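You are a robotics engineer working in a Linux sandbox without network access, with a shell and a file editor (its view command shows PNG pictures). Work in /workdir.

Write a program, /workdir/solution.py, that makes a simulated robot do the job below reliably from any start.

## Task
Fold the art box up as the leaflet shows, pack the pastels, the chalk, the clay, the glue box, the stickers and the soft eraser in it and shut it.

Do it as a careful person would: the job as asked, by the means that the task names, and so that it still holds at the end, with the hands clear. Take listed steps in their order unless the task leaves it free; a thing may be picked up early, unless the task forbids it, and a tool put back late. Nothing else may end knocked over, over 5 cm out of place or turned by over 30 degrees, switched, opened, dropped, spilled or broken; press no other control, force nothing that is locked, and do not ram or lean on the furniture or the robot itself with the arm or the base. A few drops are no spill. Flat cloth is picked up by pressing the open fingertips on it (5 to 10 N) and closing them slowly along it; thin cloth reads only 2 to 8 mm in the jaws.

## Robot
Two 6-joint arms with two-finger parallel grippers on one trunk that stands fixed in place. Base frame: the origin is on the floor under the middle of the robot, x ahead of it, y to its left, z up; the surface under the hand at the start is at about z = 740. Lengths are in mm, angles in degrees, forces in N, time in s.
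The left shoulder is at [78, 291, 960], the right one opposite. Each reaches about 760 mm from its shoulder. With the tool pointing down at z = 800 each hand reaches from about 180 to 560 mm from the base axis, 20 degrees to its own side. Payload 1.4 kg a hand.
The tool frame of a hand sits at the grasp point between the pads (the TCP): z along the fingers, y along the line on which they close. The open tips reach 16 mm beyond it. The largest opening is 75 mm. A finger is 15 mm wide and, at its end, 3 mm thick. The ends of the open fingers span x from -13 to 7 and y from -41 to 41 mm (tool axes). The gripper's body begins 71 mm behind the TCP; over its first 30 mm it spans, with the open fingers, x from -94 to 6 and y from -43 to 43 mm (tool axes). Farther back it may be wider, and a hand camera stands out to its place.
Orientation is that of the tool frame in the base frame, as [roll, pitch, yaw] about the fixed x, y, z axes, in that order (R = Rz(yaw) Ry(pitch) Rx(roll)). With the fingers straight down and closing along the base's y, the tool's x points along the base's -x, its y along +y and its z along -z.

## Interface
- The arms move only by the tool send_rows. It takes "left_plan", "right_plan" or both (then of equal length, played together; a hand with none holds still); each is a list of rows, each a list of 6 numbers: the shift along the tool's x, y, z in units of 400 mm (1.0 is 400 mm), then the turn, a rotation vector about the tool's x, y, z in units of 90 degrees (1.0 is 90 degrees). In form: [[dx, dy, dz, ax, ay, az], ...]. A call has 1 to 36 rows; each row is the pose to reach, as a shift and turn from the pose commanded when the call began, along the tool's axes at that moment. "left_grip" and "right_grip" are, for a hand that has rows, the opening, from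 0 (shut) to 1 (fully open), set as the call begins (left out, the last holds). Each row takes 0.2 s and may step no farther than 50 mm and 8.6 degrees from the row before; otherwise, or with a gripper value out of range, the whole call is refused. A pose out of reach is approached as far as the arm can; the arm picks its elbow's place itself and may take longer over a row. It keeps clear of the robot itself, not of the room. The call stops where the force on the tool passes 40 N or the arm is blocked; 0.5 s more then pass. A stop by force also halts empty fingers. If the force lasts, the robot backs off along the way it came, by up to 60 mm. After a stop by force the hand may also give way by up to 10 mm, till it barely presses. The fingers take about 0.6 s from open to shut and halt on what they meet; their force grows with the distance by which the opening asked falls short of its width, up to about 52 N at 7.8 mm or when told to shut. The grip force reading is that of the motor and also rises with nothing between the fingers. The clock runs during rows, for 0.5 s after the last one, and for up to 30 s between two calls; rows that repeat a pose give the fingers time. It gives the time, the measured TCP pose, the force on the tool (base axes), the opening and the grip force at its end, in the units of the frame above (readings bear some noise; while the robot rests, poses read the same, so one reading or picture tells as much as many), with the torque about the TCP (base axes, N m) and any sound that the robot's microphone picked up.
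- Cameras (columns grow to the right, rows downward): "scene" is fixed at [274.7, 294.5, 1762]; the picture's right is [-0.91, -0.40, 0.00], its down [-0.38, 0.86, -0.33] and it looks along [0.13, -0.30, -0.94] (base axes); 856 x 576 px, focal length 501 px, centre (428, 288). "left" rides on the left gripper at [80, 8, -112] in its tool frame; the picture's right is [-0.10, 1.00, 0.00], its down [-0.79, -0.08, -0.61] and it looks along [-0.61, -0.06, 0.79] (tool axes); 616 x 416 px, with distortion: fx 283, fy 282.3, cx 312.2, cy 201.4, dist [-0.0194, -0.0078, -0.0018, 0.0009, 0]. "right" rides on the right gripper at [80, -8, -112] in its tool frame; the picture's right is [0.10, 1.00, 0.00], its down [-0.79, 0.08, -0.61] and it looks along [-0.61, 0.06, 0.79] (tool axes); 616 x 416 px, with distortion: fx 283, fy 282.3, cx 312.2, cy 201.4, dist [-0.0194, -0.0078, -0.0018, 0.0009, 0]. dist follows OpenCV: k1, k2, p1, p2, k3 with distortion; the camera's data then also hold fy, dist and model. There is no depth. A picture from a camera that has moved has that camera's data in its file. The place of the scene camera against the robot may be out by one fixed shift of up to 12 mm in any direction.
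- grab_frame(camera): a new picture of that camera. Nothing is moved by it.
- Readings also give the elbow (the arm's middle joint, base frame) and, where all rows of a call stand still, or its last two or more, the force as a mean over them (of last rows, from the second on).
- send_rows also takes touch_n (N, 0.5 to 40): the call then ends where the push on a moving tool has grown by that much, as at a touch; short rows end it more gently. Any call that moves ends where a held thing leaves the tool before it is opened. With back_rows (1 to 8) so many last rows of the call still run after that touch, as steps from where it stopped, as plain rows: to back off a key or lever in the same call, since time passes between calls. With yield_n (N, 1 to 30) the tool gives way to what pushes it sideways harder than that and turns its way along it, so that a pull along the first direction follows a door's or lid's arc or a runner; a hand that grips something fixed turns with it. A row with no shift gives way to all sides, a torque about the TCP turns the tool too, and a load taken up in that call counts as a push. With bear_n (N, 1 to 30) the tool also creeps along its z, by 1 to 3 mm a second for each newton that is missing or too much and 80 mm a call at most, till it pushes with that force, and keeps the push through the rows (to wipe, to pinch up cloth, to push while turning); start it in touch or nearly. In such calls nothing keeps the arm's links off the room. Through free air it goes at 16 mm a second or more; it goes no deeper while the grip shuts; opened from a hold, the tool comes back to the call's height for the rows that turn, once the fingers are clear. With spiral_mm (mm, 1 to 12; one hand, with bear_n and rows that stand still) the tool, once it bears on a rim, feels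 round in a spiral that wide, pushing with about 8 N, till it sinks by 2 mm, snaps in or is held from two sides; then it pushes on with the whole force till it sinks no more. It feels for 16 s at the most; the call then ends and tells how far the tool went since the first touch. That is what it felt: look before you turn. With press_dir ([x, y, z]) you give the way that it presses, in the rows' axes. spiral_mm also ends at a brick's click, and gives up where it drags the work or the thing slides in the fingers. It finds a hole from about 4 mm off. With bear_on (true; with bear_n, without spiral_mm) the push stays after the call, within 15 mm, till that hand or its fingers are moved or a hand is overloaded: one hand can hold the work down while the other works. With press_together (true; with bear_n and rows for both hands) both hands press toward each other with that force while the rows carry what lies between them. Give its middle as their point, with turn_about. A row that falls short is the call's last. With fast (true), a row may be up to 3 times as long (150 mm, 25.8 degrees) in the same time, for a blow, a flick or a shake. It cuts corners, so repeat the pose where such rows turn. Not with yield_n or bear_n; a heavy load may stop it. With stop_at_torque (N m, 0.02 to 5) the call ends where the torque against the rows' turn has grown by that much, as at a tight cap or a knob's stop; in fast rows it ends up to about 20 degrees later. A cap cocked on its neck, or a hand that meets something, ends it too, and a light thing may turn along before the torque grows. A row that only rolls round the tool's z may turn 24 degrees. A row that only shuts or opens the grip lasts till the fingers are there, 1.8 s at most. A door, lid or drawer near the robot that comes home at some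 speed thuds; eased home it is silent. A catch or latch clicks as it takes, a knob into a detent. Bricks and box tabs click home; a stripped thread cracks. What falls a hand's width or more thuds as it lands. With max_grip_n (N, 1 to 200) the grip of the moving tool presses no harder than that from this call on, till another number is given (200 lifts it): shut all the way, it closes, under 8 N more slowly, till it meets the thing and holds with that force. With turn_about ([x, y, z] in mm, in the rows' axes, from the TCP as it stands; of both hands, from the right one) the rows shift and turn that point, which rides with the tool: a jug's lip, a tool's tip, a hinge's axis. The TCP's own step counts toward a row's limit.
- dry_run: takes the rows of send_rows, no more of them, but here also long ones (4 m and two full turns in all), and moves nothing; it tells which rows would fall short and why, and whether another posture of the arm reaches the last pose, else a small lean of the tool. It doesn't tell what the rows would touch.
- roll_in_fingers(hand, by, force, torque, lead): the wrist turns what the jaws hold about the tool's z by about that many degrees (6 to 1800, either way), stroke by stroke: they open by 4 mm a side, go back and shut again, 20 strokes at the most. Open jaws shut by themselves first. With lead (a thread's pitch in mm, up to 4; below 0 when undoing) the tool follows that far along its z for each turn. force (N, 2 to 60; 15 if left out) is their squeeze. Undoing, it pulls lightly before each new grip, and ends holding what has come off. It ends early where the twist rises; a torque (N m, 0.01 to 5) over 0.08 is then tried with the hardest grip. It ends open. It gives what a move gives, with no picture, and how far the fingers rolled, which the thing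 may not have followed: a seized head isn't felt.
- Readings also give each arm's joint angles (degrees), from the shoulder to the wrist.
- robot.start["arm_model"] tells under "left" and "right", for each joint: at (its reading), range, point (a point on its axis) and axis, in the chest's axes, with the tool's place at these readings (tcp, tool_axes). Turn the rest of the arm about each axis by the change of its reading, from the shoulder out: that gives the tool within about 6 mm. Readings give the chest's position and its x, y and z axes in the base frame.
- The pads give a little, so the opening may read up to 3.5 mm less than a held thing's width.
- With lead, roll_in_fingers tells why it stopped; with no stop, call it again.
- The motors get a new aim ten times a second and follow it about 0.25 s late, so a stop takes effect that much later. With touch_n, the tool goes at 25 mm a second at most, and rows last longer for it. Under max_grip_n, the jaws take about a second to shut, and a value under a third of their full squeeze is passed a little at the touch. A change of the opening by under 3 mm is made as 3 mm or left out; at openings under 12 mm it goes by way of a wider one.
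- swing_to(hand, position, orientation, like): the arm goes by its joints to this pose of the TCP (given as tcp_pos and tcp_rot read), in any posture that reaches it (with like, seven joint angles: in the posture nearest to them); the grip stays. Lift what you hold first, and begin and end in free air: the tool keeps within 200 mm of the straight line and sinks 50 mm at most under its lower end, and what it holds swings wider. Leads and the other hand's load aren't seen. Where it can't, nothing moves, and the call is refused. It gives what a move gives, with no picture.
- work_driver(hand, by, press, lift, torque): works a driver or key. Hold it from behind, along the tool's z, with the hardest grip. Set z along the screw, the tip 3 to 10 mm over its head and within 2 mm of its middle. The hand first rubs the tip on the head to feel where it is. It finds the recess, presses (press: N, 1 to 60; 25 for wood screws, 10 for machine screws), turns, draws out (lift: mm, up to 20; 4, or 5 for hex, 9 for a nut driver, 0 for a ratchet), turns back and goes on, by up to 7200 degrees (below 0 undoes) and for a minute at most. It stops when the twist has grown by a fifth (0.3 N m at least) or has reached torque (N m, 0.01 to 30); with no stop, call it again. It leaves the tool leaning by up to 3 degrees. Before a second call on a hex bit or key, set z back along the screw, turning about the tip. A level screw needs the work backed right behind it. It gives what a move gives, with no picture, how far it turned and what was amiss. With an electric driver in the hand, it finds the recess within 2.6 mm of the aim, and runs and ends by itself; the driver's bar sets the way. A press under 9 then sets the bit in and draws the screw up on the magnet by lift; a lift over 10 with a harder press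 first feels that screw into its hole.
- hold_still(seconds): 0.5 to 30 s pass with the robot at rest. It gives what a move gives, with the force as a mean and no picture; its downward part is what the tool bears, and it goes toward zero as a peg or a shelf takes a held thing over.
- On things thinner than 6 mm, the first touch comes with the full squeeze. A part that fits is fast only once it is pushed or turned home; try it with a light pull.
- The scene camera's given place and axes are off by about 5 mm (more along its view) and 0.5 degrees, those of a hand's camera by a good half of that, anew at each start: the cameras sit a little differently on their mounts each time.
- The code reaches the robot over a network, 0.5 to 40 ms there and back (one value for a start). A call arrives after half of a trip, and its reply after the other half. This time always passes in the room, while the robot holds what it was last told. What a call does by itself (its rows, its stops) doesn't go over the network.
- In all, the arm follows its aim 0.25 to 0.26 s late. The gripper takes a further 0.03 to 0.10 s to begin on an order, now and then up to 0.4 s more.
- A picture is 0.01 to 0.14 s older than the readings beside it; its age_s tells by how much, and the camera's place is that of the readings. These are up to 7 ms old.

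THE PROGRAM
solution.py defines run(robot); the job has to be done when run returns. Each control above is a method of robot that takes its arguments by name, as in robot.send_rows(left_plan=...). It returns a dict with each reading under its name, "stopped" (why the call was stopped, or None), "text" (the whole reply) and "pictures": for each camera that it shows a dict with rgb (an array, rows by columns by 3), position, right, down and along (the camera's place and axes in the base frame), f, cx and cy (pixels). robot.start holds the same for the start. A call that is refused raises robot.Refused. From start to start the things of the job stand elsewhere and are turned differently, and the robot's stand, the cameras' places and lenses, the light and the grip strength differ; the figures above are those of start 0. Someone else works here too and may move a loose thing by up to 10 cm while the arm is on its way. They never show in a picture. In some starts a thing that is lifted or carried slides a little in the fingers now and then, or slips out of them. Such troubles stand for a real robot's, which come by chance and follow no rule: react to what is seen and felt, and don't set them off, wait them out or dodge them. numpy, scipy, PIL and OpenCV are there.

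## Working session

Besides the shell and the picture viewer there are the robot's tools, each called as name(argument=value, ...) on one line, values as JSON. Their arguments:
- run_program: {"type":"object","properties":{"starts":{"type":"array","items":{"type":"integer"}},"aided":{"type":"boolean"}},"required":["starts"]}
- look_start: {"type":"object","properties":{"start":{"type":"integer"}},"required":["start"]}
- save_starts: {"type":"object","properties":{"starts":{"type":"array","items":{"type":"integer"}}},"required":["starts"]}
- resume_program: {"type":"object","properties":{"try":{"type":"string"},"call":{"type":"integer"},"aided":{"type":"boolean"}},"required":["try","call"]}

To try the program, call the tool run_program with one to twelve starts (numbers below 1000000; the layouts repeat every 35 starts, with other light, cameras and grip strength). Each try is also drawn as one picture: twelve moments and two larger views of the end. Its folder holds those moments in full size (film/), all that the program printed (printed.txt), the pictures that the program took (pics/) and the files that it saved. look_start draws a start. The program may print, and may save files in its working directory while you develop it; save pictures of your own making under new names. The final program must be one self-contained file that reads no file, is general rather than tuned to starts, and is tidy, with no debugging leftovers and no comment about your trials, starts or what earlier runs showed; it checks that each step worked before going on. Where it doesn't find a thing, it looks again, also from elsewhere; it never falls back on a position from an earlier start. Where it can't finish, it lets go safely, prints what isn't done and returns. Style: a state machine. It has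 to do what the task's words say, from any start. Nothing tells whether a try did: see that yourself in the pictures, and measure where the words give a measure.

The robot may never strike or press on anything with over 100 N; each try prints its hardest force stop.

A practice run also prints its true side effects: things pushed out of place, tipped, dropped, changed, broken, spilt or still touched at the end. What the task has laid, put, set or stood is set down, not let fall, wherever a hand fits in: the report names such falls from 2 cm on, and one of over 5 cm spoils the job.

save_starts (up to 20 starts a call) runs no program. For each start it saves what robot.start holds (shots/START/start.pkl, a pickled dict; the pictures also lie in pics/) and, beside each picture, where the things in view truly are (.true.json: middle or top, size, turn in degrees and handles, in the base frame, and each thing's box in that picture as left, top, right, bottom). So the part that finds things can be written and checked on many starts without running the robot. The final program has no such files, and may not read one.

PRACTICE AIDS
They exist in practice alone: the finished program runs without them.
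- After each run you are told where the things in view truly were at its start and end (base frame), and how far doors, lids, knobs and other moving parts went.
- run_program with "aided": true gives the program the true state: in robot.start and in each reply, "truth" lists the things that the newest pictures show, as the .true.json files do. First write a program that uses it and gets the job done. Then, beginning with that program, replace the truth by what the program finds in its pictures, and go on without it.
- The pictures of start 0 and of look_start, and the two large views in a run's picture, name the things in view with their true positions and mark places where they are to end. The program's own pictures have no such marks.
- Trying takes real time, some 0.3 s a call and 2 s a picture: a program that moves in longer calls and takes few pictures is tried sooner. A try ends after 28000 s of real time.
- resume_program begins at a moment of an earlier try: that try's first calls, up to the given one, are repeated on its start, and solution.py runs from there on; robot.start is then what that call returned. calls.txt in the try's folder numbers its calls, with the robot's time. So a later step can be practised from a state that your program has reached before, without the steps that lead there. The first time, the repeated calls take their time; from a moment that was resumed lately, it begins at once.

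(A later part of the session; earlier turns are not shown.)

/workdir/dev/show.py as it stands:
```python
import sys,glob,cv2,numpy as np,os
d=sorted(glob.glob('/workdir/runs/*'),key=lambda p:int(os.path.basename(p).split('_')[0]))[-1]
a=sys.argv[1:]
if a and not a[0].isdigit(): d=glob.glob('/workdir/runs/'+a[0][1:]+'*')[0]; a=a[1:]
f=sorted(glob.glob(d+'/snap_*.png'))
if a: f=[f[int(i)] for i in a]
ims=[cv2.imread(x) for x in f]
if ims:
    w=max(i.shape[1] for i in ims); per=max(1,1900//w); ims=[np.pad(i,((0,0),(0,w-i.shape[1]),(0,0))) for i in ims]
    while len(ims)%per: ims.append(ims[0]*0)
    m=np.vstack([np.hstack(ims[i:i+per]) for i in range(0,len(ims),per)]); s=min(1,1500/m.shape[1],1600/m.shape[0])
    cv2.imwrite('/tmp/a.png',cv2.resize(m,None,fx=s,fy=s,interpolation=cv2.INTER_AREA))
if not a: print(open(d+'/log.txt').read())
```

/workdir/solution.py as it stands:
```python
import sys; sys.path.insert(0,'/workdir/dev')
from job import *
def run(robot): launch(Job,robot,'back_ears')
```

```bash
cd /workdir/dev; python3 show.py | tail -n +15 | grep -v "hook\|grip:\|bent:\|CLOSE"
```

```text
SNAP 6 near up B [411.5 -73.2] -10.4 tilt 0 near=58
== fold_far at call 36, 56 s
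  press: l tip [-3.9 82.1  3.5] err [-3.9  4.1  2.1] [0.3 1.8 1.6] F [-1.3  0.8 23.5] w 59.5
  pulled: r tip [ 88.5 -19.8  26.3] err [-1.5 -4.8 -5.8] [-0.9  0.7 -0.3] F [ 5.  -0.2  3.3] w 40.3
SNAP 7 pulled B [410.8 -73.4] -10.5 tilt 0 far=110 near=58
  upright: r tip [100.7 -18.4  37.6] err [-0.7 -3.4 -4.4] [-0.4  0.8 -0.4] F [ 4.3 -0.5  0.9] w 40.2
SNAP 8 upright B [410.1 -73.6] -10.6 tilt 0 far=90 near=58
  over: r tip [ 70.7 -19.7  25.8] err [-2.1 -4.7 -4.9] [-0.7  0.7 -0.4] F [ 5.2 -0.2  3. ] w 40.3
SNAP 9 over B [410.  -73.7] -10.7 tilt 0 far=135 fbe=-2 ffe=-2 near=58
  over: r tip [ 60.5 -22.   16.5] err [-3.6 -7.  -2.5] [-1.4  0.9 -0.5] F [ 6.9  0.  13.2] w 40.5
SNAP 10 over B [409.6 -73.5] -11.0 tilt 0 far=146 fbe=-26 ffe=-26 near=58
  over: r tip [ 57.4 -22.4  11.2] err [-3.9 -7.4 -1. ] [-1.4  0.8 -0.4] F [ 5.1  0.3 19.8] w 40.3
SNAP 11 over B [409.6 -73.5] -11.0 tilt 0 far=156 ffe=-57 fbe=-57 near=58
SNAP 12 far up B [409.4 -73.7] -11.0 tilt 0 far=90 ffe=-37 fbe=-37 near=58
  upright: r tip [-100.7  -19.8   39.2] err [ 0.7 -4.8 -2.8] [-1.1 -0.6 -0.5] F [-2.9 -1.1 -0.9] w 40.2
SNAP 13 upright B [409.4 -74. ] -10.9 tilt 0 near=90 fbe=-37 far=90
  over: r tip [-71.5 -20.5  28.3] err [ 1.3 -5.5 -2.4] [-1.  -0.7 -0.5] F [-4.7  0.   3.6] w 40.3
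SNAP 14 over B [409.4 -74. ] -10.9 tilt 0 near=135 fbe=-37 far=90
  over: r tip [-65.5 -21.4  21.1] err [-1.5 -6.4  2.1] [-1.9  0.2 -0.4] F [-5.6 -2.  15.9] w 40.5
SNAP 15 over B [409.6 -74. ] -10.9 tilt 0 near=147 nbe=-28 nfe=-28 fbe=-37 far=90
  over: r tip [-62.4 -22.   12. ] err [-1.1 -7.  -0.2] [-1.5  0.3 -0.5] F [-5.5 -0.5 22.1] w 40.3
SNAP 16 over B [409.6 -74. ] -10.9 tilt 0 near=161 nfe=-77 nbe=-77 fbe=-37 far=90
SNAP 17 near up B [409.6 -74. ] -10.9 tilt 0 near=89 nfe=-38 fbe=-37 nbe=-38 far=90
== front_ears at call 72, 122 s
  ear pose 158.0 1 0 -37.0 158
SNAP 18 bent B [409.4 -74. ] -10.9 tilt 0 ffe=157 far=90 fbe=-37 nbe=-38 near=88
SNAP 19 far ear B [409.2 -74. ] -10.8 tilt 0 ffe=82 far=90 fbe=-37 nbe=-38
  ear pose 70.3 1 12 -38.5 71.5
SNAP 20 bent B [408.9 -74. ] -10.7 tilt 0 nfe=71 near=88 fbe=-37 nbe=-38
  ear pose 156.5 -1 -15 40.75 158
SNAP 21 bent B [409.1 -74.4] -10.6 tilt 0 nfe=157 near=88 fbe=-37 nbe=-38 far=90
SNAP 22 near ear B [409.  -74.6] -10.6 tilt 0 nfe=82 near=88 fbe=-37 nbe=-38
== raise_front at call 105, 182 s
  down: r tip [   2.3 -205.4   -1.5] err [ 2.3 -0.8 -0.1] [-0.2 -0.4  0.1] F [0.3 0.2 4.2] w 40.0
  in: r tip [   1.8 -192.5   -1.5] err [ 1.8  4.1 -0.1] [ 0.7 -0.5 -0. ] F [ 0.4 -6.2  2.3] w 40.5
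SNAP 23 raised B [409. -74.] -11.0 tilt 3 inner=5 back=3 top=6 front=89 nfe=90 ffe=90 fbe=-37 nbe=-38
SNAP 24 let go B [409.  -74.1] -10.7 tilt 0 fbe=-37 nbe=-38 front=42 nfe=84
== roll_front at call 117, 200 s
  up: r tip [ -0.7 -85.4  99.2] err [-0.7  4.2  1.3] [ 1.2  0.2 -0.1] F [ 1.8 -1.4  0.4] w 59.8
SNAP 25 up B [409. -74.] -10.7 tilt 1 inner=3 top=4 front=87 nfe=89 ffe=89 fbe=-37 nbe=-38
  roll: r tip [ -1.  -58.7  86.7] err [-1.   0.5 -1.6] [-0.1 -0.3  0.3] F [-0.4 -3.   2.6] w 59.8
SNAP 26 roll B [409. -74.] -10.7 tilt 0 inner=13 top=26 front=90 nfe=91 ffe=91 fbe=-37 nbe=-38
  roll: r tip [ -0.4 -46.1  57.7] err [-0.4 -2.3 -3.2] [-1.  -0.1 -0.2] F [0.5 1.  4.3] w 60.2
SNAP 27 roll B [409. -74.] -10.7 tilt 0 top=73 inner=13 front=89 nfe=93 ffe=92 fbe=-37 nbe=-38
  roll: r tip [ -1.1 -49.1  45.8] err [-1.1 -5.4 -4.5] [-1.2  0.2 -0.1] F [-1.5 -0.2  5.7] w 57.4
SNAP 28 roll B [409. -74.] -10.7 tilt 0 top=93 inner=13 front=85 nfe=89 ffe=89 fbe=-37 nbe=-38
  roll: r tip [ -0.4 -52.4  41.1] err [-0.4 -6.1  1. ] [-0.9  0.1 -0.4] F [-1.2  1.6  6.9] w 51.8
SNAP 29 roll B [409. -74.] -10.7 tilt 0 top=90 inner=25 front=86 nfe=89 ffe=89 fbe=-37 nbe=-38
  roll: r tip [ -1.2 -58.8  31.6] err [-1.2 -7.4  0.6] [-0.9  0.5 -0.2] F [-0.3  2.7  3.9] w 44.2
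SNAP 30 roll B [409. -74.] -10.7 tilt 0 top=86 front=87 inner=50 nfe=89 ffe=89 fbe=-37 nbe=-38
  shut: r tip [ -3.6 -77.7  26.8] err [-0.6  5.6  5.7] [ 1.8  0.3 -0.2] F [-2.  -1.6  1.8] w 17.6
SNAP 31 shut B [409. -74.] -10.7 tilt 0 top=96 inner=64 front=89 nfe=90 ffe=90 fbe=-37 nbe=-38 near=90 far=90
== lock_front at call 141, 218 s
SNAP 32 rolled B [409. -74.] -10.7 tilt 0 inner=32 top=52 front=50 nfe=86 ffe=87 fbe=-37 nbe=-38
== back_ears at call 146, 220 s
```

```bash
cd /workdir; ls; ls dev; ls runs; wc -l dev/*.py; cat dev/job.py
```

```text
dev
pics
runs
shots
solution.py
start0
__pycache__
base.py
coll.py
core.py
e1.py
e2.py
e3.py
e4.py
e5.py
e6.py
e7.py
geo.py
harness.py
job.py
mk.py
mock.py
mot.py
ov.py
show.py
t1.py
t10.py
t11.py
t12.py
t13.py
t2.py
t3.py
t4.py
t5.py
t6.py
t7.py
t8.py
t9.py
top.py
003_start25
004_start25
005_start25
006_start25
007_start25
008_start25
009_start25
010_start25
011_start25
012_start25
013_start25
014_start25
015_start25
016_start25
017_start25
018_start25
019_start25
020_start25
021_start25
022_start25
023_start25
024_start25
025_start25
026_start25
027_start25
028_start25
029_start25
030_start25
   63 dev/base.py
   13 dev/coll.py
  109 dev/core.py
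   27 dev/e1.py
   20 dev/e2.py
   13 dev/e3.py
   31 dev/e4.py
   19 dev/e5.py
   15 dev/e6.py
   11 dev/e7.py
   49 dev/geo.py
   68 dev/harness.py
  112 dev/job.py
   20 dev/mk.py
   30 dev/mock.py
   73 dev/mot.py
   18 dev/ov.py
   13 dev/show.py
    9 dev/t1.py
   23 dev/t10.py
   10 dev/t11.py
    9 dev/t12.py
   24 dev/t13.py
   29 dev/t2.py
   74 dev/t3.py
   43 dev/t4.py
   14 dev/t5.py
   15 dev/t6.py
   16 dev/t7.py
   16 dev/t8.py
   13 dev/t9.py
   16 dev/top.py
 1015 total
from harness import *
LEAN=-19
def about(p,R): return pose(p,R)@pose(-np.asarray(p,float))
class Job(Dev,Bot):
    first='hook_near'
    def P(s,n,**ang): return frames(s.B,{**s.ang,**{k.replace('_',' '):v for k,v in ang.items()}})[n]
    def press(s,a,p,R,force,w=0):
        G=s.B@tip(p,R); s.travel(a,up(G,70)); s.go({a:up(G,8)},{a:w},hold=1)
        s.go({a:[G,(G,[0,0,-force],TP)]},step=5,hold=1); s.rep('press',a)
    def leave(s,a,h=80,w=None): s.go({a:[up(a.true(),5),up(a.true(),h)]},{} if w is None else {a:w})
    def hook(s,a,E,reach,steps,m=1,push=4.5,w=40):
        """E: frame on the table under the middle of the edge, x into the card"""
        OF=(-7.3,m*w/2,14); R0=aim(DOWN,[0,-m,0])
        def G(th,lean,roll,psi,adv=0,z=0):
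            r=reach-adv; return E@tip([reach-r*cos(th),0,r*sin(th)+z],Rz(-psi*m)@Ry(-lean)@Rx(roll*m)@R0,OF)
        F=lambda th,P,u:E[:3,:3]@[P*cos(th)+u*sin(th),0,-P*sin(th)+u*cos(th)]
        s.travel(a,G(0,8,-4,8,-10,70),w); s.go({a:G(0,8,-4,8,-8,10)},hold=1)
        s.go({a:[G(0,8,-4,8,-8),(G(0,8,-4,8,-8),F(0,0,-3),OF)]},hold=1,step=5); s.rep('down',a,OF)
        s.go({a:[(G(0,8,-4,8),F(0,0,-3),OF),(G(0,8,-4,8),F(0,push,-3),OF)]},hold=1,step=5); s.rep('in',a,OF)
        for part in [steps]:
            s.go({a:[(G(th,lean,roll,psi,adv),F(th,P,u),OF) for th,lean,roll,psi,P,u,adv in part]},step=8,turn=5); s.rep('hooked',a,OF)
    def hook_near(s):
        L,R=s.L,s.R; s.look('start')
        s.travel(R,pose([300,-300,900],aim(DOWN,[-1,0,0])))
        s.press(L,[126,65,1.4],aim([0.33,-0.7,-1],[0,1,0]),18)
        s.hook(R,s.B@pose([-154.3,-15,-1.4]),255.8,((4,8,-4,8,4.5,.5,0),(4,8,25,8,4.5,.5,0),(7,18,25,-3,4.5,.7,0),(15,22,25,-3,4,1,3),(22,35,28,0,2,1.5,10),(25,42,28,0,0,1.5,28))); s.snap('hooked')
        s.go({R:R.true()@pose([0,18,0])},{R:0},hold=4,step=5); s.rep('grip',R); s.snap('grip')
        return 'crease_far'
    def crease_far(s):
        L,R=s.L,s.R; G0=R.true()
        s.go({R:[s.B@about([101.5,0,0],Ry(d))@inv(s.B)@G0 for d in (7,14,21,29)]},hold=1); s.rep('creased',R); s.snap('creased')
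        s.go({R:[s.B@about([101.5,0,0],Ry(d))@inv(s.B)@G0 for d in (21,14,9)]})
        s.leave(L,30); s.go({L:pose([-60,120,130])@L.true()}); s.snap('free')
        return 'fold_near'
    def fold_near(s):
        L,R=s.L,s.R; W=pose([400,-72,741.4],Rz(-10))
        def N(a,B,h=0): return up(pinch(frames(B,{'near':a})['near'],24,15,28,1),h)
        s.go({R:N(75,s.B,45)}); s.go({R:[N(90,W,30),N(90,W,-2)]},hold=1); s.B=W; s.snap('carried')
        s.go({R:[N(a,W,-3) for a in (100,110,120)]},hold=1); s.rep('bent',R)
        s.go({R:[N(a,W,-1) for a in (105,90,75,64)]},hold=1); s.grip(R,30,4); s.go({R:R.goal@pose([0,0,-50])}); s.look('near up',('scene','right'),expect={'far':20,'near':62})
        return 'fold_far'
    def hold_floor(s,p,z,x,force=20,w=60):
        s.press(s.L,[*p,1.4],aim(z,x),force,w)
    def push_side(s,side,a0):
        R=s.R; w=40; k=1 if side=='far' else -1; X=k*s.B[:3,0]
        def turned(t): return pinch(s.P(side,**{side:t}),0,0,28,-k)[:3,:3]
        y=w/2*np.sign(turned(90)[:,1]@X); OF=(5,y,TIP)
        def G(a,t,z,out=0,F=0):
            Rt=turned(t); E=app(s.P(side,**{side:a}),[52.8,-20*k,0])
            off=(-3,y,TIP-(E[2]-TABLE-z)/-Rt[2,2]); g=tip(E+out*X,Rt,off)
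            return (g,F*(cos(t)*-DOWN-sin(t)*X),off) if F else g
        def H(a,F=0,n=-1.4,u=42):
            E=s.P(side,**{side:a}); g=tip(app(E,[u,-15*k,n]),turned(90),OF)
            return (g,E[:3,2]*F,OF) if F else g
        if a0<40:
            s.travel(R,up(G(a0,80,6,10),70),w); s.go({R:G(a0,80,6,10)},hold=1)
            s.go({R:[G(a0,80,5,0,2),G(35,80,10,0,6),G(50,80,17,0,8),G(70,85,24,0,7),G(88,90,32,0,6),H(100,6,u=34),H(112,6,u=34)]},step=8); s.rep('pulled',R,OF); s.snap('pulled',('right',))
            s.go({R:[H(95,2,u=34),G(75,90,34),G(a0:=58,90,34,6)]},step=8)
        else:
            s.travel(R,up(G(a0,90,34,12),45),w); s.go({R:G(a0,90,34,12)})
        s.go({R:[G(a0,90,36),G(80,90,42,0,1.5),H(92,2.5)]},step=8); s.rep('upright',R,OF); s.snap('upright',('right',))
        for p in ([H(105,4),H(120,5.5),H(135,6.5)],[H(145,11),H(155,17)],[H(165,21)]):
            s.go({R:p},step=8,hold=1); s.rep('over',R,OF); s.snap('over',('right',))
        s.go({R:[H(150,8),H(135,3),H(120,2),H(105,1),H(92),H(84,n=-5)]},step=8); s.go({R:up(H(84,n=-8),45)}); s.look(side+' up',('scene','left','right'),expect={side:88})
    def fold_far(s):
        L,R=s.L,s.R; s.travel(R,s.B@tip([60,-120,120],aim([0,.3,-1],[0,-1,0])))
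        s.hold_floor([0,78],[0.2,-0.7,-1],[0,1,0])
        s.push_side('far',20); s.push_side('near',s.ang['near'])
        return 'front_ears'
    def twist_ear(s,a,side,ear):
        sa=s.ang[side]; now=s.ang.get(ear,0); top=0
        def G(e,c,lean,at=None,back=0,t=sa):
            E=s.P(ear,**{side:t,ear:e}); u=np.sign(E[2,1]); R=E[:3,:3]@aim([0,-u,0],[c,0,0])@Ry(lean)
            if at is not None: E=s.P(ear,**{side:t,ear:at})
            return tip(app(E,[43,u*(7+back),0]),R)
        def score(c,lean,e0):
            e=e0
            if min(s.margin(a,[G(e0,c,lean,now,h) for h in (0,50)],40),s.margin(a,[G(e0,c,lean)],3))<3: return -99,
            while e<158 and s.margin(a,[G(min(e+10,158),c,lean)],3)>2: e=min(e+10,158)
            return e-(e0-now)*.3-abs(lean)*.1,c,lean,e0,e
        for _ in range(2):
            m,c,lean,e0,e1=max(score(c,l,now+d) for c in (1,-1) for l in (-15,0,12) for d in (0,10,20)); log('  ear pose',m,c,lean,e0,e1)
            s.travel(a,G(e0,c,lean,now,50),40); s.go({a:G(e0,c,lean,now)},hold=1); s.go({a:G(e0,c,lean)},{a:0},hold=3); s.rep('grip',a)
            s.go({a:[G(e,c,lean) for e in np.linspace(e0,e1,12)]},hold=1); s.rep('bent',a); s.snap('bent',('left','right')); now=e1/2+5
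            s.go({a:[G(e,c,lean) for e in np.linspace(e1,now,6)]},hold=1); s.grip(a,25,3); s.go({a:G(now,c,lean,back=50)}); s.ang[ear]=now
            if e1>140: break
    def front_ears(s):
        for side in ('far','near'):
            s.twist_ear(s.R,side,side+' front ear'); s.look(side+' ear',('scene','left','right'),expect={side+' front ear':85})
        return 'raise_front'
    def raise_front(s):
        L,R=s.L,s.R
        s.hook(R,s.B@pose([0,-196.6,-1.4],Rz(90)),110,((7,8,-4,8,7,1.5,0),(7,8,25,8,7,1.5,0),(11,18,25,-3,7,2,0),(22,25,20,-3,5,3,5),(40,30,10,0,2,3,14),(65,20,0,0,0,3,18),(92,0,0,0,0,3,20)),-1,7)
        s.snap('raised'); s.go({R:[s.B@pose([0,-25,0])@inv(s.B)@R.goal,s.B@pose([0,-50,40])@inv(s.B)@R.goal]},step=10); s.look('let go',('scene','left','right'),expect={'front':50})
        return 'roll_front'
    def roll_front(s):
        L,R=s.L,s.R; R0=aim(DOWN,[-1,0,0])
        def G(f,phi,lean,w,N=0,u=38,shift=(0,0,0)):
            E=s.P('inner',front=f,top=phi/2,inner=phi/2); off=(-3,w/2+1.5,TIP)
            g=tip(app(E,[u,0,-3])+s.B[:3,:3]@shift,s.B[:3,:3]@Rx(lean)@R0,off)
            return (g,E[:3,2]*N,off) if N else g
        w=60; f0=s.ang['front']
        s.travel(R,G(f0,0,30,w,shift=(0,-32,40)),w); s.go({R:G(f0,0,30,w,shift=(0,-30,-4))})
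        s.go({R:[G(f0,0,30,w),G(60,0,30,w,1.5),G(75,0,30,w,2),G(90,0,30,w,3)]},step=12); s.rep('up',R,(-3,w/2+1.5,TIP)); s.snap('up',('left','right'))
        for phis,lean,w in (((15,30,45),28,60),((60,75,90),22,60),((105,),20,58),((120,),14,52),((135,),8,44)):
            s.go({R:[G(90,p,lean,w,7) for p in phis]},{R:w},step=8); s.rep('roll',R,(-3,w/2+1.5,TIP)); s.snap('roll',('left','right'))
        s.go({R:[G(90,155,4,30,3,34),G(90,180,0,10,0,32)]},{R:0},step=8,hold=4,max_grip_n=30); s.rep('shut',R); s.snap('shut')
        return 'lock_front'
    def lock_front(s):
        R=s.R
        s.grip(R,40,3,max_grip_n=200); s.go({R:up(R.goal,70)}); s.look('rolled',('scene','left','right'))
        return 'back_ears'
```

```bash
cd /workdir; cat dev/core.py dev/harness.py dev/mk.py
```

```text
from geo import *
from mot import log, CAL25, KP
FINGER_BALLS=28
DOWN=np.array([0,0,-1.]); TP=np.array([0,0,TIP])
Rx=lambda a:rot([1,0,0],a); Ry=lambda a:rot([0,1,0],a); Rz=lambda a:rot([0,0,1],a)
sin=lambda a:math.sin(math.radians(a)); cos=lambda a:math.cos(math.radians(a))
def tip(p,R,off=TP): return pose(np.asarray(p,float)-R@np.asarray(off,float),R)
def up(G,h): return pose([0,0,h])@G
OUT={n:np.array(v[3],float) for n,v in PANELS.items()}
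def panel_gap(S,P,n):
    Q=app(inv(P),S[:,:3]); A=OUT[n]; D=np.roll(A,-1,0)-A; d=Q[:,None,:2]-A
    cr=D[:,0]*d[...,1]-D[:,1]*d[...,0]; inside=(cr>=0).all(1)|(cr<=0).all(1)
    t=np.clip((d*D).sum(2)/(D*D).sum(1),0,1); e=np.linalg.norm(d-t[...,None]*D,axis=2).min(1)
    return np.hypot(np.where(inside,0,e),Q[:,2])-S[:,3]-CARD/2
def ball_gaps(S,T): return (np.sqrt(np.maximum((S[:,:3]**2).sum(1)[:,None]+(T[:,:3]**2).sum(1)-2*S[:,:3]@T[:,:3].T,0))-T[:,3]).min(1)-S[:,3]
class Unreachable(Exception): pass
class Arm:
    def __init__(s,st,side):
        s.side=side; s.K=Kin(st,side); s.dq=np.array(CAL25[side]); s.read(st); s.cmd=s.meas.copy(); s.goal=s.true()
    def read(s,r):
        n=s.side; s.q=np.array(r[n+'_joint angles'])[J]; s.meas=pose(r[n+'_tcp_pos'],rpy(r[n+'_tcp_rot']))
        s.F=np.array(r.get(n+'_mean force',r[n+'_wrist_force'])); s.w=r[n+'_grip_width']; s.M=np.array(r[n+'_wrist_torque'])
    def true(s): return s.K.fk(s.q+s.dq)@inv(s.K.fk(s.q))@s.meas
    def ik(s,G):
        q,e=s.K.ik(G); return q,min(e,(q-s.dq-Kin.lim[:,0]).min(),(Kin.lim[:,1]-q+s.dq).min())
    def tocmd(s,G):
        F=None
        if isinstance(G,tuple): G,F,at=G
        q,e=s.ik(G)
        if e<0: log('UNREACHABLE',s.side,round(e,1),q); raise Unreachable(f'{s.side} {e:.1f} {q}')
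        if F is None: return s.K.fk(q-s.dq)
        T,Jm,P,A=s.K.jac(q); tau=np.cross(A,(app(T,at)-P)/1000)@np.asarray(F,float)
        return s.K.fk(q-s.dq+np.degrees(tau/KP))
class Bot:
    def __init__(s,robot):
        s.r=robot; s.A={n:Arm(robot.start,n) for n in ('left','right')}; s.L=s.A['left']; s.R=s.A['right']; s.t=0
    def upd(s,r):
        for a in s.A.values(): a.read(r)
        s.t=r['time_s']
        extra=[l for l in r['text'].split('\n') if l and not l.startswith(('left','right','chest','time_s'))]
        if extra: log('   >>',extra)
        return r
    def swing(s,a,G):
        C=a.tocmd(G); s.upd(s.r.swing_to(hand=a.side,position=list(C[:3,3]),orientation=list(torpy(C[:3,:3])))); a.cmd=C; a.goal=G
    def go(s,paths,grip={},step=25,turn=8,hold=0,**kw):
        paths={a:(p if isinstance(p,list) else [p]) for a,p in paths.items()}
        for a,p in paths.items(): a.goal=p[-1][0] if isinstance(p[-1],tuple) else p[-1]
        for a,p in paths.items():
            g=s.margin(a,p,grip.get(a),skip=PANELS)
            if g<4: log('  CLOSE',a.side,round(g),app(inv(s.B)@a.goal,TP))
        paths={a:[a.tocmd(G) for G in p] or [a.cmd] for a,p in paths.items()}
        return s.play(paths,grip,step,turn,hold,**kw)
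    def other(s,a): return s.R if a is s.L else s.L
    def margin(s,a,path,w=None,ang=None,skip=()):
        """least of the joints' margin and the room round everything but the fingers"""
        qs,e=zip(*[a.ik(G[0] if isinstance(G,tuple) else G) for G in path])
        return min(e) if min(e)<0 else min(min(e),s.room(a,qs,w,True,ang,skip).min())
    def room(s,a,qs,w=None,body=False,ang=None,skip=()):
        o=s.other(a); S=np.array([balls(a.K,a.side,q,a.w if w is None else w)[FINGER_BALLS*body:] for q in qs]); n=len(S); S=S.reshape(-1,4)
        g=np.minimum(ball_gaps(S,balls(o.K,o.side,o.q+o.dq,o.w))-8,S[:,2]-S[:,3]-TABLE-(0 if body else 15))
        d=np.maximum(np.maximum(SLAB[0]-S[:,:3],S[:,:3]-SLAB[1]),0); g=np.minimum(g,np.linalg.norm(d,axis=1)-S[:,3])
        for k,P in frames(s.B,ang or s.ang).items():
            if k in skip: continue
            near=S[:,2]-S[:,3]<app(P,np.c_[OUT[k],0*OUT[k][:,0]])[:,2].max()+40
            if near.any(): g[near]=np.minimum(g[near],panel_gap(S[near],P,k))
        return g.reshape(n,-1).min(1)
    def travel(s,a,G,w=None):
        q0=a.K.ik(a.cmd)[0]+a.dq; q1,e=a.ik(G)
        if e<0: raise Unreachable(f'{a.side} {e:.1f} {q1}')
        W=np.array([8,8,6,4,3.5,2.5]); rng=np.random.default_rng(0)
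        def line(via): return np.vstack([np.linspace(u,v,int(np.linalg.norm((u-v)*W)/25)+2)[1:] for u,v in zip(via,via[1:])])
        ends=s.room(a,[q0,q1]); best=None
        def raised(q,h):
            r,e=a.ik(up(a.K.fk(q),h)); return r if e>0 else q
        vias=[[q0,q1]]+[[q0,raised(q0,h),raised(q1,h),q1] for h in (50,110)]
        for k in range(60):
            if k<3: via=vias[k]
            else:
                via=[q0,raised(q0,rng.uniform(0,80)),np.clip((q0+q1)/2+rng.normal(0,1,6)*[18,14,18,20,20,20]+[-8,-10,0,0,0,0],Kin.lim[:,0]+5,Kin.lim[:,1]-5),raised(q1,rng.uniform(0,80)),q1]
            qs=line(via); need=np.minimum(18,np.minimum(ends[0]+np.linalg.norm((qs-q0)*W,axis=1)*.1,ends[1]+np.linalg.norm((qs-q1)*W,axis=1)*.1)-3)
            m=(s.room(a,qs)-need).min()
            if best is None or m>best[0]: best=m,qs
            if m>=0: break
        if best[0]<0 or k>2 or ends.min()<0: log('  travel',a.side,'tries',k,'margin',round(best[0]),'ends',ends)
        a.goal=G; return s.play({a:[a.K.fk(q-a.dq) for q in best[1]]},{} if w is None else {a:w},step=48,turn=8.4)
    def grip(s,a,w,hold=3,**kw): return s.play({a:[a.cmd]},{a:w},hold=hold,**kw)
    def play(s,paths,grip={},step=25,turn=8,hold=0,**kw):
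        rows={a:[] for a in paths}; prev={a:a.cmd for a in paths}
        for k in range(max(len(p) for p in paths.values())):
            tg={a:p[min(k,len(p)-1)] for a,p in paths.items()}
            n=max(max(1,int(np.ceil(max(np.array(gap(prev[a],tg[a]))/[step,turn])))) for a in paths)
            for a in paths: rows[a]+=[blend(prev[a],tg[a],(i+1)/n) for i in range(n)]
            prev=tg
        for a in paths: rows[a]+=[rows[a][-1]]*hold
        N=len(next(iter(rows.values())))
        for i in range(0,N,36):
            args=dict(kw)
            for a in paths:
                D=[inv(a.cmd)@C for C in rows[a][i:i+36]]
                args[a.side+'_plan']=[[*map(float,d[:3,3]/400),*map(float,logR(d[:3,:3])/(np.pi/2))] for d in D]
                if a in grip: args[a.side+'_grip']=float(np.clip(grip[a]/75,0,1))
            r=s.upd(s.r.send_rows(**args))
            for a in paths:
                if r['stopped']:
                    cand=[a.cmd]+rows[a][i:i+36]; cand=[blend(u,v,f) for u,v in zip(cand,cand[1:]) for f in np.linspace(0,1,11)]
                    a.cmd=min(cand,key=lambda C:np.dot(gap(C,a.meas),[1,2]))
                else: a.cmd=rows[a][i:i+36][-1]
            if r['stopped']: return r
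        return r
"""development only: truth-based look, checkpoints, snapshots"""
import glob,os,json,traceback
from core import *
NAME={'art box':'floor','art box left side':'near','art box right side':'far','art box left front ear':'near front ear','art box right front ear':'far front ear',
'art box left back ear':'near back ear','art box right back ear':'far back ear','art box front wall':'front','art box wall top':'top','art box inner wall':'inner','art box back wall':'back',
'art box lid':'lid','art box lid flap':'flap','art box left lid wing':'near wing','art box right lid wing':'far wing'}
SHORT={n:''.join(w[0] for w in n.split()) if ' ' in n else n for n in PANELS}
class Count:
    def __init__(s,r,n): s.r=r; s.n=n; s.last=n; s.start=r.start; s.Refused=r.Refused
    def __getattr__(s,k):
        f=getattr(s.r,k)
        def g(**a):
            o=f(**a); s.n+=1
            if k!='grab_frame': s.last=s.n
            return o
        return g
def floor_from(T,prev):
    b=T.get('art box')
    if not b: return prev
    B=pose([*b['centre'][:2],741.4],Rz(b['yaw'])); P=[((0,0),b['centre'][:2])]
    if b['tilt']>2: return B
    for n,t in T.items():
        k=NAME.get(n)
        if k in('near','far','front','back'): P.append((PANELS[k][1],t['pivot'][:2]))
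        if k=='lid' and 'art box back wall' in T: P.append(((0,86.6+53.1*cos(T['art box back wall']['now'])),t['pivot'][:2]))
        if k=='flap' and 'art box back wall' in T and 'art box lid' in T:
            a=T['art box back wall']['now']; P.append(((0,86.6+53.1*cos(a)+163.1*cos(a+T['art box lid']['now'])),t['pivot'][:2]))
    if len(P)<3: return B
    a=np.array([complex(*p[0]) for p in P]); c=np.array([complex(*p[1]) for p in P]); z=np.sum((c-c.mean())*np.conj(a-a.mean())); z/=abs(z); o=c.mean()-z*a.mean()
    return pose([o.real,o.imag,741.4],Rz(np.degrees(np.angle(z))))
class Dev:
    def snap(s,tag,cams=('scene','left','right')):
        seen={}; ims=[]; pics={}
        for c in cams:
            g=s.r.grab_frame(camera=c); pics[c]=g['pictures'][c]
            for t in g.get('truth',[]): seen[t['name']]=t
        s.T.update(seen); s.Bt=floor_from(seen,s.Bt); s.angt.update({NAME[n]:t['now'] for n,t in seen.items() if 'now' in t and n in NAME})
        for c,p in pics.items():
            im=p['rgb'][:,:,::-1]
            if c=='scene':
                u,v=project(p,app(inv(campose(p))@s.Bt,[0,50,30])); im=cv2.warpAffine(im,np.array([[1.7,0,308-1.7*u],[0,1.7,208-1.7*v]]),(616,416),flags=cv2.INTER_CUBIC)
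            ims.append(im)
        im=np.hstack(ims); cv2.putText(im,tag,(5,25),0,.8,(0,0,255),2); cv2.imwrite(f'snap_{s.n:02d}.png',im)
        pickle.dump(dict(pics=pics,truth=seen,B=s.Bt,ang=dict(s.angt),tag=tag,arms={n:(a.q,a.meas,a.w) for n,a in s.A.items()}),open(f'snap_{s.n:02d}.pkl','wb')); s.n+=1
        b=seen.get('art box',{})
        log('SNAP',s.n-1,tag,'B',s.Bt[:2,3],round(torpy(s.Bt[:3,:3])[2],1),'tilt',b.get('tilt'),' '.join(f"{SHORT[NAME[n]]}={t['now']:.0f}" for n,t in seen.items() if 'now' in t and n in NAME and abs(t['now'])>1.5))
    def look(s,tag='',cams=('scene',),expect={}):
        s.angt.update(expect); s.snap(tag,cams); s.B=s.Bt.copy(); s.ang=dict(s.angt)
    def rep(s,tag,a,off=TP):
        T=a.true(); log(f'  {tag}: {a.side[0]} tip',app(inv(s.B)@T,off),'err',s.B[:3,:3].T@(app(T,off)-app(a.goal,off)),np.degrees(s.B[:3,:3].T@logR(T[:3,:3]@a.goal[:3,:3].T)),'F',s.B[:3,:3].T@a.F,'w',a.w)
def launch(cls,robot,stop=None):
    t=robot.start.get('time_s',0); ck=None
    if t>0:
        best=min(glob.glob('/workdir/runs/*/ck_*.pkl'),key=lambda f:(round(abs(float(f.split('_')[-1][:-4])-t),1),-os.path.getmtime(f)))
        ck=pickle.load(open(best,'rb')); log('resume',best,t)
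    if ck is None:
        j=cls(Count(robot,0)); j.T={t['name']:t for t in robot.start.get('truth',[])}; j.angt={}; j.Bt=floor_from(j.T,None); j.B=j.Bt.copy(); j.ang={}; state=j.first
    else:
        j=cls.__new__(cls); j.__dict__.update(ck['d']); j.r=Count(robot,ck['n']); state=ck['state']
    j.n=0
    try:
        while state and state!=stop:
            nxt=getattr(j,state)(); state=nxt
            if not (type(robot).__name__=='Mock'): pickle.dump(dict(d={k:v for k,v in j.__dict__.items() if k!='r'},n=j.r.last,state=state),open(f'ck_{state}_{j.t:.2f}.pkl','wb'))
            log(f'== {state} at call {j.r.last}, {j.t:.0f} s')
    except Exception:
        log(''.join(traceback.format_exc().splitlines(True)[3:]))
        if (type(robot).__name__=='Mock'): raise
"""mk.py [stop] [from]: offline reach check, then write the dev stub"""
import sys,os,glob,pickle,traceback
stop=sys.argv[1] if len(sys.argv)>1 and sys.argv[1]!='-' else None
open('/workdir/solution.py','w').write(f"import sys; sys.path.insert(0,'/workdir/dev')\nfrom job import *\ndef run(robot): launch(Job,robot,{stop!r})\n")
from job import *
from mock import Mock
m=Mock(25); m.mock=1; os.makedirs('/tmp/mock',exist_ok=True); os.chdir('/tmp/mock')
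Job.snap=lambda s,*a,**k:None
def look(s,*a,expect={},**k): s.ang.update(expect)
Job.look=look
def upd(s,r):
    Bot.upd(s,r)
    for a in s.A.values(): a.q=a.K.ik(a.goal)[0]-a.dq; a.meas=a.K.fk(a.q)
    return r
Job.upd=upd
if len(sys.argv)>2:
    f=max(glob.glob(f'/workdir/runs/{sys.argv[3] if len(sys.argv)>3 else ""}*/ck_{sys.argv[2]}_*.pkl'),key=os.path.getmtime); ck=pickle.load(open(f,'rb')); os.utime(f)
    print('resume',f.split('/')[3],'call',ck['n']); m.start=dict(m.start); m.start['time_s']=ck['d']['t']; m.T={n:a.cmd.copy() for n,a in ck['d']['A'].items()}
try: launch(Job,m,stop); print(''.join(l for l in open('log.txt') if any(k in l for k in ('CLOSE','travel','==','pose'))),'mock ok')
except Exception: print(open('log.txt').read()[-700:])
```

```bash
cd /workdir; cat dev/base.py dev/geo.py; head -40 dev/mot.py; cat dev/show.py
```

```text
import numpy as np, pickle, time, cv2
from scipy.spatial.transform import Rotation as Rot
np.set_printoptions(precision=1,suppress=True,linewidth=200)
def unit(v):
    v=np.asarray(v,float); return v/np.linalg.norm(v)
def rotv(v): return cv2.Rodrigues(np.asarray(v,float))[0]
def logR(R): return Rot.from_matrix(R).as_rotvec()
def rot(axis,deg): return rotv(unit(axis)*np.radians(deg))
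def pose(p=(0,0,0),R=None):
    T=np.eye(4); T[:3,3]=p
    if R is not None: T[:3,:3]=R
    return T
def inv(T):
    return pose(-T[:3,:3].T@T[:3,3],T[:3,:3].T)
def app(T,P): return np.asarray(P,float)@T[:3,:3].T+T[:3,3]
def rpy(a): return Rot.from_euler('xyz',a,degrees=True).as_matrix()
def torpy(R): return Rot.from_matrix(R).as_euler('xyz',degrees=True)
def blend(A,B,s):
    return pose(A[:3,3]+s*(B[:3,3]-A[:3,3]),A[:3,:3]@rotv(s*logR(A[:3,:3].T@B[:3,:3])))
def gap(A,B): return np.linalg.norm(A[:3,3]-B[:3,3]),np.degrees(np.linalg.norm(logR(A[:3,:3].T@B[:3,:3])))
def aim(z,x):
    z=unit(z); x=unit(np.asarray(x,float)-z*np.dot(x,z)); return np.c_[x,np.cross(z,x),z]
J=[0,1,3,4,5,6]
import math
class Kin:
    """closed-form kinematics"""
    L1,L2,L3,BEND,R0=264.0,252.2,74.1,13.76,20.0
    W=np.array([-44.1,0,-166.2])
    lim=np.array([[-148,173],[-88,118],[2,175],[-88,88],[2,178],[-118,118.]])
    def __init__(s,start,side):
        s.sg=1 if side=='right' else -1
        s.base=np.array([60,-300.*s.sg,960])
    def chain(s,q):
        q1,q2,q3,q4,q5,q6=np.radians(q); az=s.sg*q1; up=np.array([0,0,1.])
        r=np.array([math.cos(az),math.sin(az),0]); n=np.array([-r[1],r[0],0])
        d=lambda a:r*math.sin(a)+up*math.cos(a)
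        S=s.base+s.R0*r; E=S+s.L1*d(q2); P=E+s.L2*d(q2+q3-math.radians(s.BEND)); u=d(q2+q3+q4); Wp=P+s.L3*u
        a5=d(q2+q3+q4+math.pi/2); z=u*math.sin(q5)+s.sg*n*math.cos(q5)
        y0=np.cross(z,a5); x=a5*math.cos(q6)+s.sg*y0*math.sin(q6)
        R=np.c_[x,np.cross(z,x),z]
        return pose(Wp-R@s.W,R),np.array([s.base,S,E,P,Wp,Wp]),np.array([s.sg*up,n,n,n,s.sg*a5,s.sg*z])
    def fk(s,q): return s.chain(q)[0]
    def jac(s,q):
        T,P,A=s.chain(q); return T,np.vstack([np.cross(A,T[:3,3]-P).T,A.T]),P,A
    def ik(s,G):
        """joint angles and their least distance from a limit (negative: out of reach)"""
        Wp=G[:3,:3]@s.W+G[:3,3]-s.base; az=math.atan2(Wp[1],Wp[0]); c,sn=math.cos(az),math.sin(az)
        M=np.array([[c,sn,0],[-sn,c,0],[0,0,1]])@G[:3,:3]; x,z=M[:,0],M[:,2]
        q5=math.acos(max(-1,min(1,s.sg*z[1]))); ph=math.atan2(z[0],z[2])%(2*math.pi)
        pr=math.hypot(Wp[0],Wp[1])-s.R0-s.L3*math.sin(ph); pz=Wp[2]-s.L3*math.cos(ph); D=math.hypot(pr,pz)
        k=(D*D-s.L1**2-s.L2**2)/(2*s.L1*s.L2); e=math.acos(max(-1,min(1,k)))
        q2=math.atan2(pr,pz)-math.atan2(s.L2*math.sin(e),s.L1+s.L2*math.cos(e)); q3=e+math.radians(s.BEND)
        a5=np.array([math.cos(ph),0,-math.sin(ph)]); y0=(z[1]*a5[2],z[2]*a5[0]-z[0]*a5[2],-z[1]*a5[0])
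        q6=math.atan2(s.sg*(x@y0),x@a5)
        q=np.degrees([s.sg*az,q2,q3,ph-q2-q3,q5,q6])
        return q,min((q-s.lim[:,0]).min(),(s.lim[:,1]-q).min(),(s.L1+s.L2-4-D)/2)
def campose(p): return pose(p['position'],np.c_[p['right'],p['down'],p['along']])
def project(p,Pc):
    x=Pc[...,0]/Pc[...,2]; y=Pc[...,1]/Pc[...,2]
    if 'dist' in p:
        k1,k2,p1,p2,k3=p['dist']; r=np.minimum(x*x+y*y,3); g=1+r*(k1+r*(k2+r*k3))
        x,y=x*g+2*p1*x*y+p2*(r+2*x*x),y*g+p1*(r+2*y*y)+2*p2*x*y
    return np.stack([p['f']*x+p['cx'],p.get('fy',p['f'])*y+p['cy']],-1)
from base import *
TABLE=740.; CARD=2.8; TIP=14.
def mirror(pts): return pts+[(u,-v) for u,v in pts[::-1]]
# name: parent, hinge middle and outward direction in the parent's (u,v), outline in its own (u,v)
EAR=[(0,-23.2),(59.9,-23.2),(59.9,14.5),(39.9,24.5),(0,24.5)]
WING=[(0,-75.5),(12.9,-71.8),(27.9,-56.4),(44.6,-26.8),(44.6,57.8),(0,75.3)]
flip=lambda pts:[(u,-v) for u,v in pts[::-1]]
PANELS={'floor':(None,(0,0),0,mirror([(-101.5,-86.6),(101.5,-86.6)])),
 'far':('floor',(101.5,0),0,mirror([(0,-83.2),(52.8,-83.2)])),
 'near':('floor',(-101.5,0),180,mirror([(0,-83.2),(52.8,-83.2)])),
 'far front ear':('far',(26.4,-83.2),-90,EAR),'far back ear':('far',(26.4,83.2),90,flip(EAR)),
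 'near front ear':('near',(26.4,83.2),90,flip(EAR)),'near back ear':('near',(26.4,-83.2),-90,EAR),
 'front':('floor',(0,-86.6),-90,mirror([(0,-101.5),(53.1,-101.5)])),
 'top':('front',(53.1,0),0,mirror([(0,-99),(6.8,-99)])),
 'inner':('top',(6.8,0),0,mirror([(0,-98.6),(50.1,-95.7)])),
 'back':('floor',(0,86.6),90,mirror([(0,-101.5),(53.1,-101.5)])),
 'lid':('back',(53.1,0),0,mirror([(0,-97.1),(163.1,-97.1)])),
 'flap':('lid',(163.1,0),0,mirror([(0,-92.2),(45,-80.3)])),
 'far wing':('lid',(81.5,-97.1),-90,WING),'near wing':('lid',(81.5,97.1),90,flip(WING))}
def frames(B,ang):
    """pose of every panel; B is the floor's mid-plane"""
    F={'floor':B}
    for n,(par,at,turn,_) in PANELS.items():
        if par: F[n]=F[par]@pose([*at,0],rot([0,0,1],turn)@rot([0,1,0],-ang.get(n,0)))
    return F
def hand_balls(side,w):
    """spheres (x,y,z,r) in the tool frame"""
    S=[]
    for s in (-1,1):
        for z,xs,r in ((10,(-5,3),3),(0,(-13,1),4.5),(-15,(-24,-12,0),6.5),(-32,(-36,-19,-3),10),(-50,(-50,-29,-8),14),(-61,(-80,),11)):
            S+=[(x,s*(w/2+r),z,r) for x in xs]
    S+=[(x,y,-84,20) for x in (-76,-44,-12) for y in (-26,0,26)]
    S+=[(-44,0,z,36) for z in (-125,-160,-185)]
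    c=8 if side=='left' else -8
    S+=[(80,c,-112,19),(45,c*.6,-118,9),(15,c*.3,-124,9)]
    return np.array(S,float)
def balls(K,side,q,w):
    T,P,A=K.chain(q); H=hand_balls(side,w)
    up=unit(np.cross(P[3]-P[2],A[2])); back=-K.sg*A[4]
    link=[(*(P[3]+(P[2]-P[3])*f+up*h),r) for f,h,r in ((0,0,42),(.2,12,36),(.4,24,36),(.6,36,38),(.8,48,42),(1,20,55))]+[(*(P[4]+back*55),38),(*(P[3]+back*45),34)]+[(*(P[2]+(P[1]-P[2])*f),42) for f in (.3,.6)]
    return np.vstack([np.c_[app(T,H[:,:3]),H[:,3]],link])

def pinch(P,u,v,slant=0,side=1):
    """tool pose with the fingertips at (u,v) of panel P, the hand leaning toward side*v, the camera on that side"""
    c,s=np.cos(np.radians(slant)),np.sin(np.radians(slant))
    return P@pose([u,v,0],aim([-c,-s*side,0],[-s,c*side,0]))@pose([0,0,-TIP])
SLAB=(np.array([-110,-455,825.]),np.array([155,455,890.]))
def slab_gap(S):
    d=np.maximum(np.maximum(SLAB[0]-S[:,:3],S[:,:3]-SLAB[1]),0); return (np.linalg.norm(d,axis=1)-S[:,3]).min()
from base import *
LOG=[None]
def log(*a):
    if LOG[0] is None: LOG[0]=open('log.txt','w')
    print(*a,file=LOG[0],flush=True)
CAL25={'left':[0.24,0.26,0.29,-0.64,1.06,-2.56],'right':[0.29,-0.18,0.8,-1.46,0.75,2.89]}
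KP=np.array([80,80,80,10,10,10.])
class Arm:
    def __init__(s,st,side):
        s.side=side; s.K=Kin(st,side); s.dq=np.array(CAL25[side]); s.read(st); s.cmd=s.meas.copy(); s.qc=s.q.copy()
    def read(s,r):
        n=s.side; s.q=np.array(r[n+'_joint angles'])[J]; s.meas=pose(r[n+'_tcp_pos'],rpy(r[n+'_tcp_rot']))
        s.F=np.array(r.get(n+'_mean force',r[n+'_wrist_force'])); s.w=r[n+'_grip_width']; s.M=np.array(r[n+'_wrist_torque'])
    def true(s): return s.K.fk(s.q+s.dq)@inv(s.K.fk(s.q))@s.meas
    def tocmd(s,G):
        F=None
        if isinstance(G,tuple): G,F,at=G
        q,e=s.K.ik(G)
        if e<0: log('UNREACHABLE',s.side,round(e,1),q); raise Exception('unreachable')
        s.qc=q-s.dq
        if F is None: return s.K.fk(s.qc)
        T,Jm,P,A=s.K.jac(q); tau=np.cross(A,(app(T,at)-P)/1000)@np.asarray(F,float)
        return s.K.fk(s.qc+np.degrees(tau/KP))
class Bot:
    def __init__(s,robot):
        s.r=robot; s.A={n:Arm(robot.start,n) for n in ('left','right')}; s.L=s.A['left']; s.R=s.A['right']; s.T={}; s.n=0; s.ims=[]
        for t in robot.start.get('truth',[]): s.T[t['name']]=t
    def upd(s,r):
        for a in s.A.values(): a.read(r)
        s.t=r['time_s']
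        extra=[l for l in r['text'].split('\n') if l and not l.startswith(('left','right','chest','time_s'))]
        if extra: log('   >>',extra)
        return r
    def swing(s,a,G):
        C=a.tocmd(G); s.upd(s.r.swing_to(hand=a.side,position=list(C[:3,3]),orientation=list(torpy(C[:3,:3])))); a.cmd=C
    def go(s,paths,grip={},step=25,turn=8,hold=0,**kw):
        paths={a:[a.tocmd(G) for G in (p if isinstance(p,list) else [p])] for a,p in paths.items()}
        rows={a:[] for a in paths}; prev={a:a.cmd for a in paths}
        for k in range(max(len(p) for p in paths.values())):
            tg={a:p[min(k,len(p)-1)] for a,p in paths.items()}
import sys,glob,cv2,numpy as np,os
d=sorted(glob.glob('/workdir/runs/*'),key=lambda p:int(os.path.basename(p).split('_')[0]))[-1]
a=sys.argv[1:]
if a and not a[0].isdigit(): d=glob.glob('/workdir/runs/'+a[0][1:]+'*')[0]; a=a[1:]
f=sorted(glob.glob(d+'/snap_*.png'))
if a: f=[f[int(i)] for i in a]
ims=[cv2.imread(x) for x in f]
if ims:
    w=max(i.shape[1] for i in ims); per=max(1,1900//w); ims=[np.pad(i,((0,0),(0,w-i.shape[1]),(0,0))) for i in ims]
    while len(ims)%per: ims.append(ims[0]*0)
    m=np.vstack([np.hstack(ims[i:i+per]) for i in range(0,len(ims),per)]); s=min(1,1500/m.shape[1],1600/m.shape[0])
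    cv2.imwrite('/tmp/a.png',cv2.resize(m,None,fx=s,fy=s,interpolation=cv2.INTER_AREA))
if not a: print(open(d+'/log.txt').read())
```

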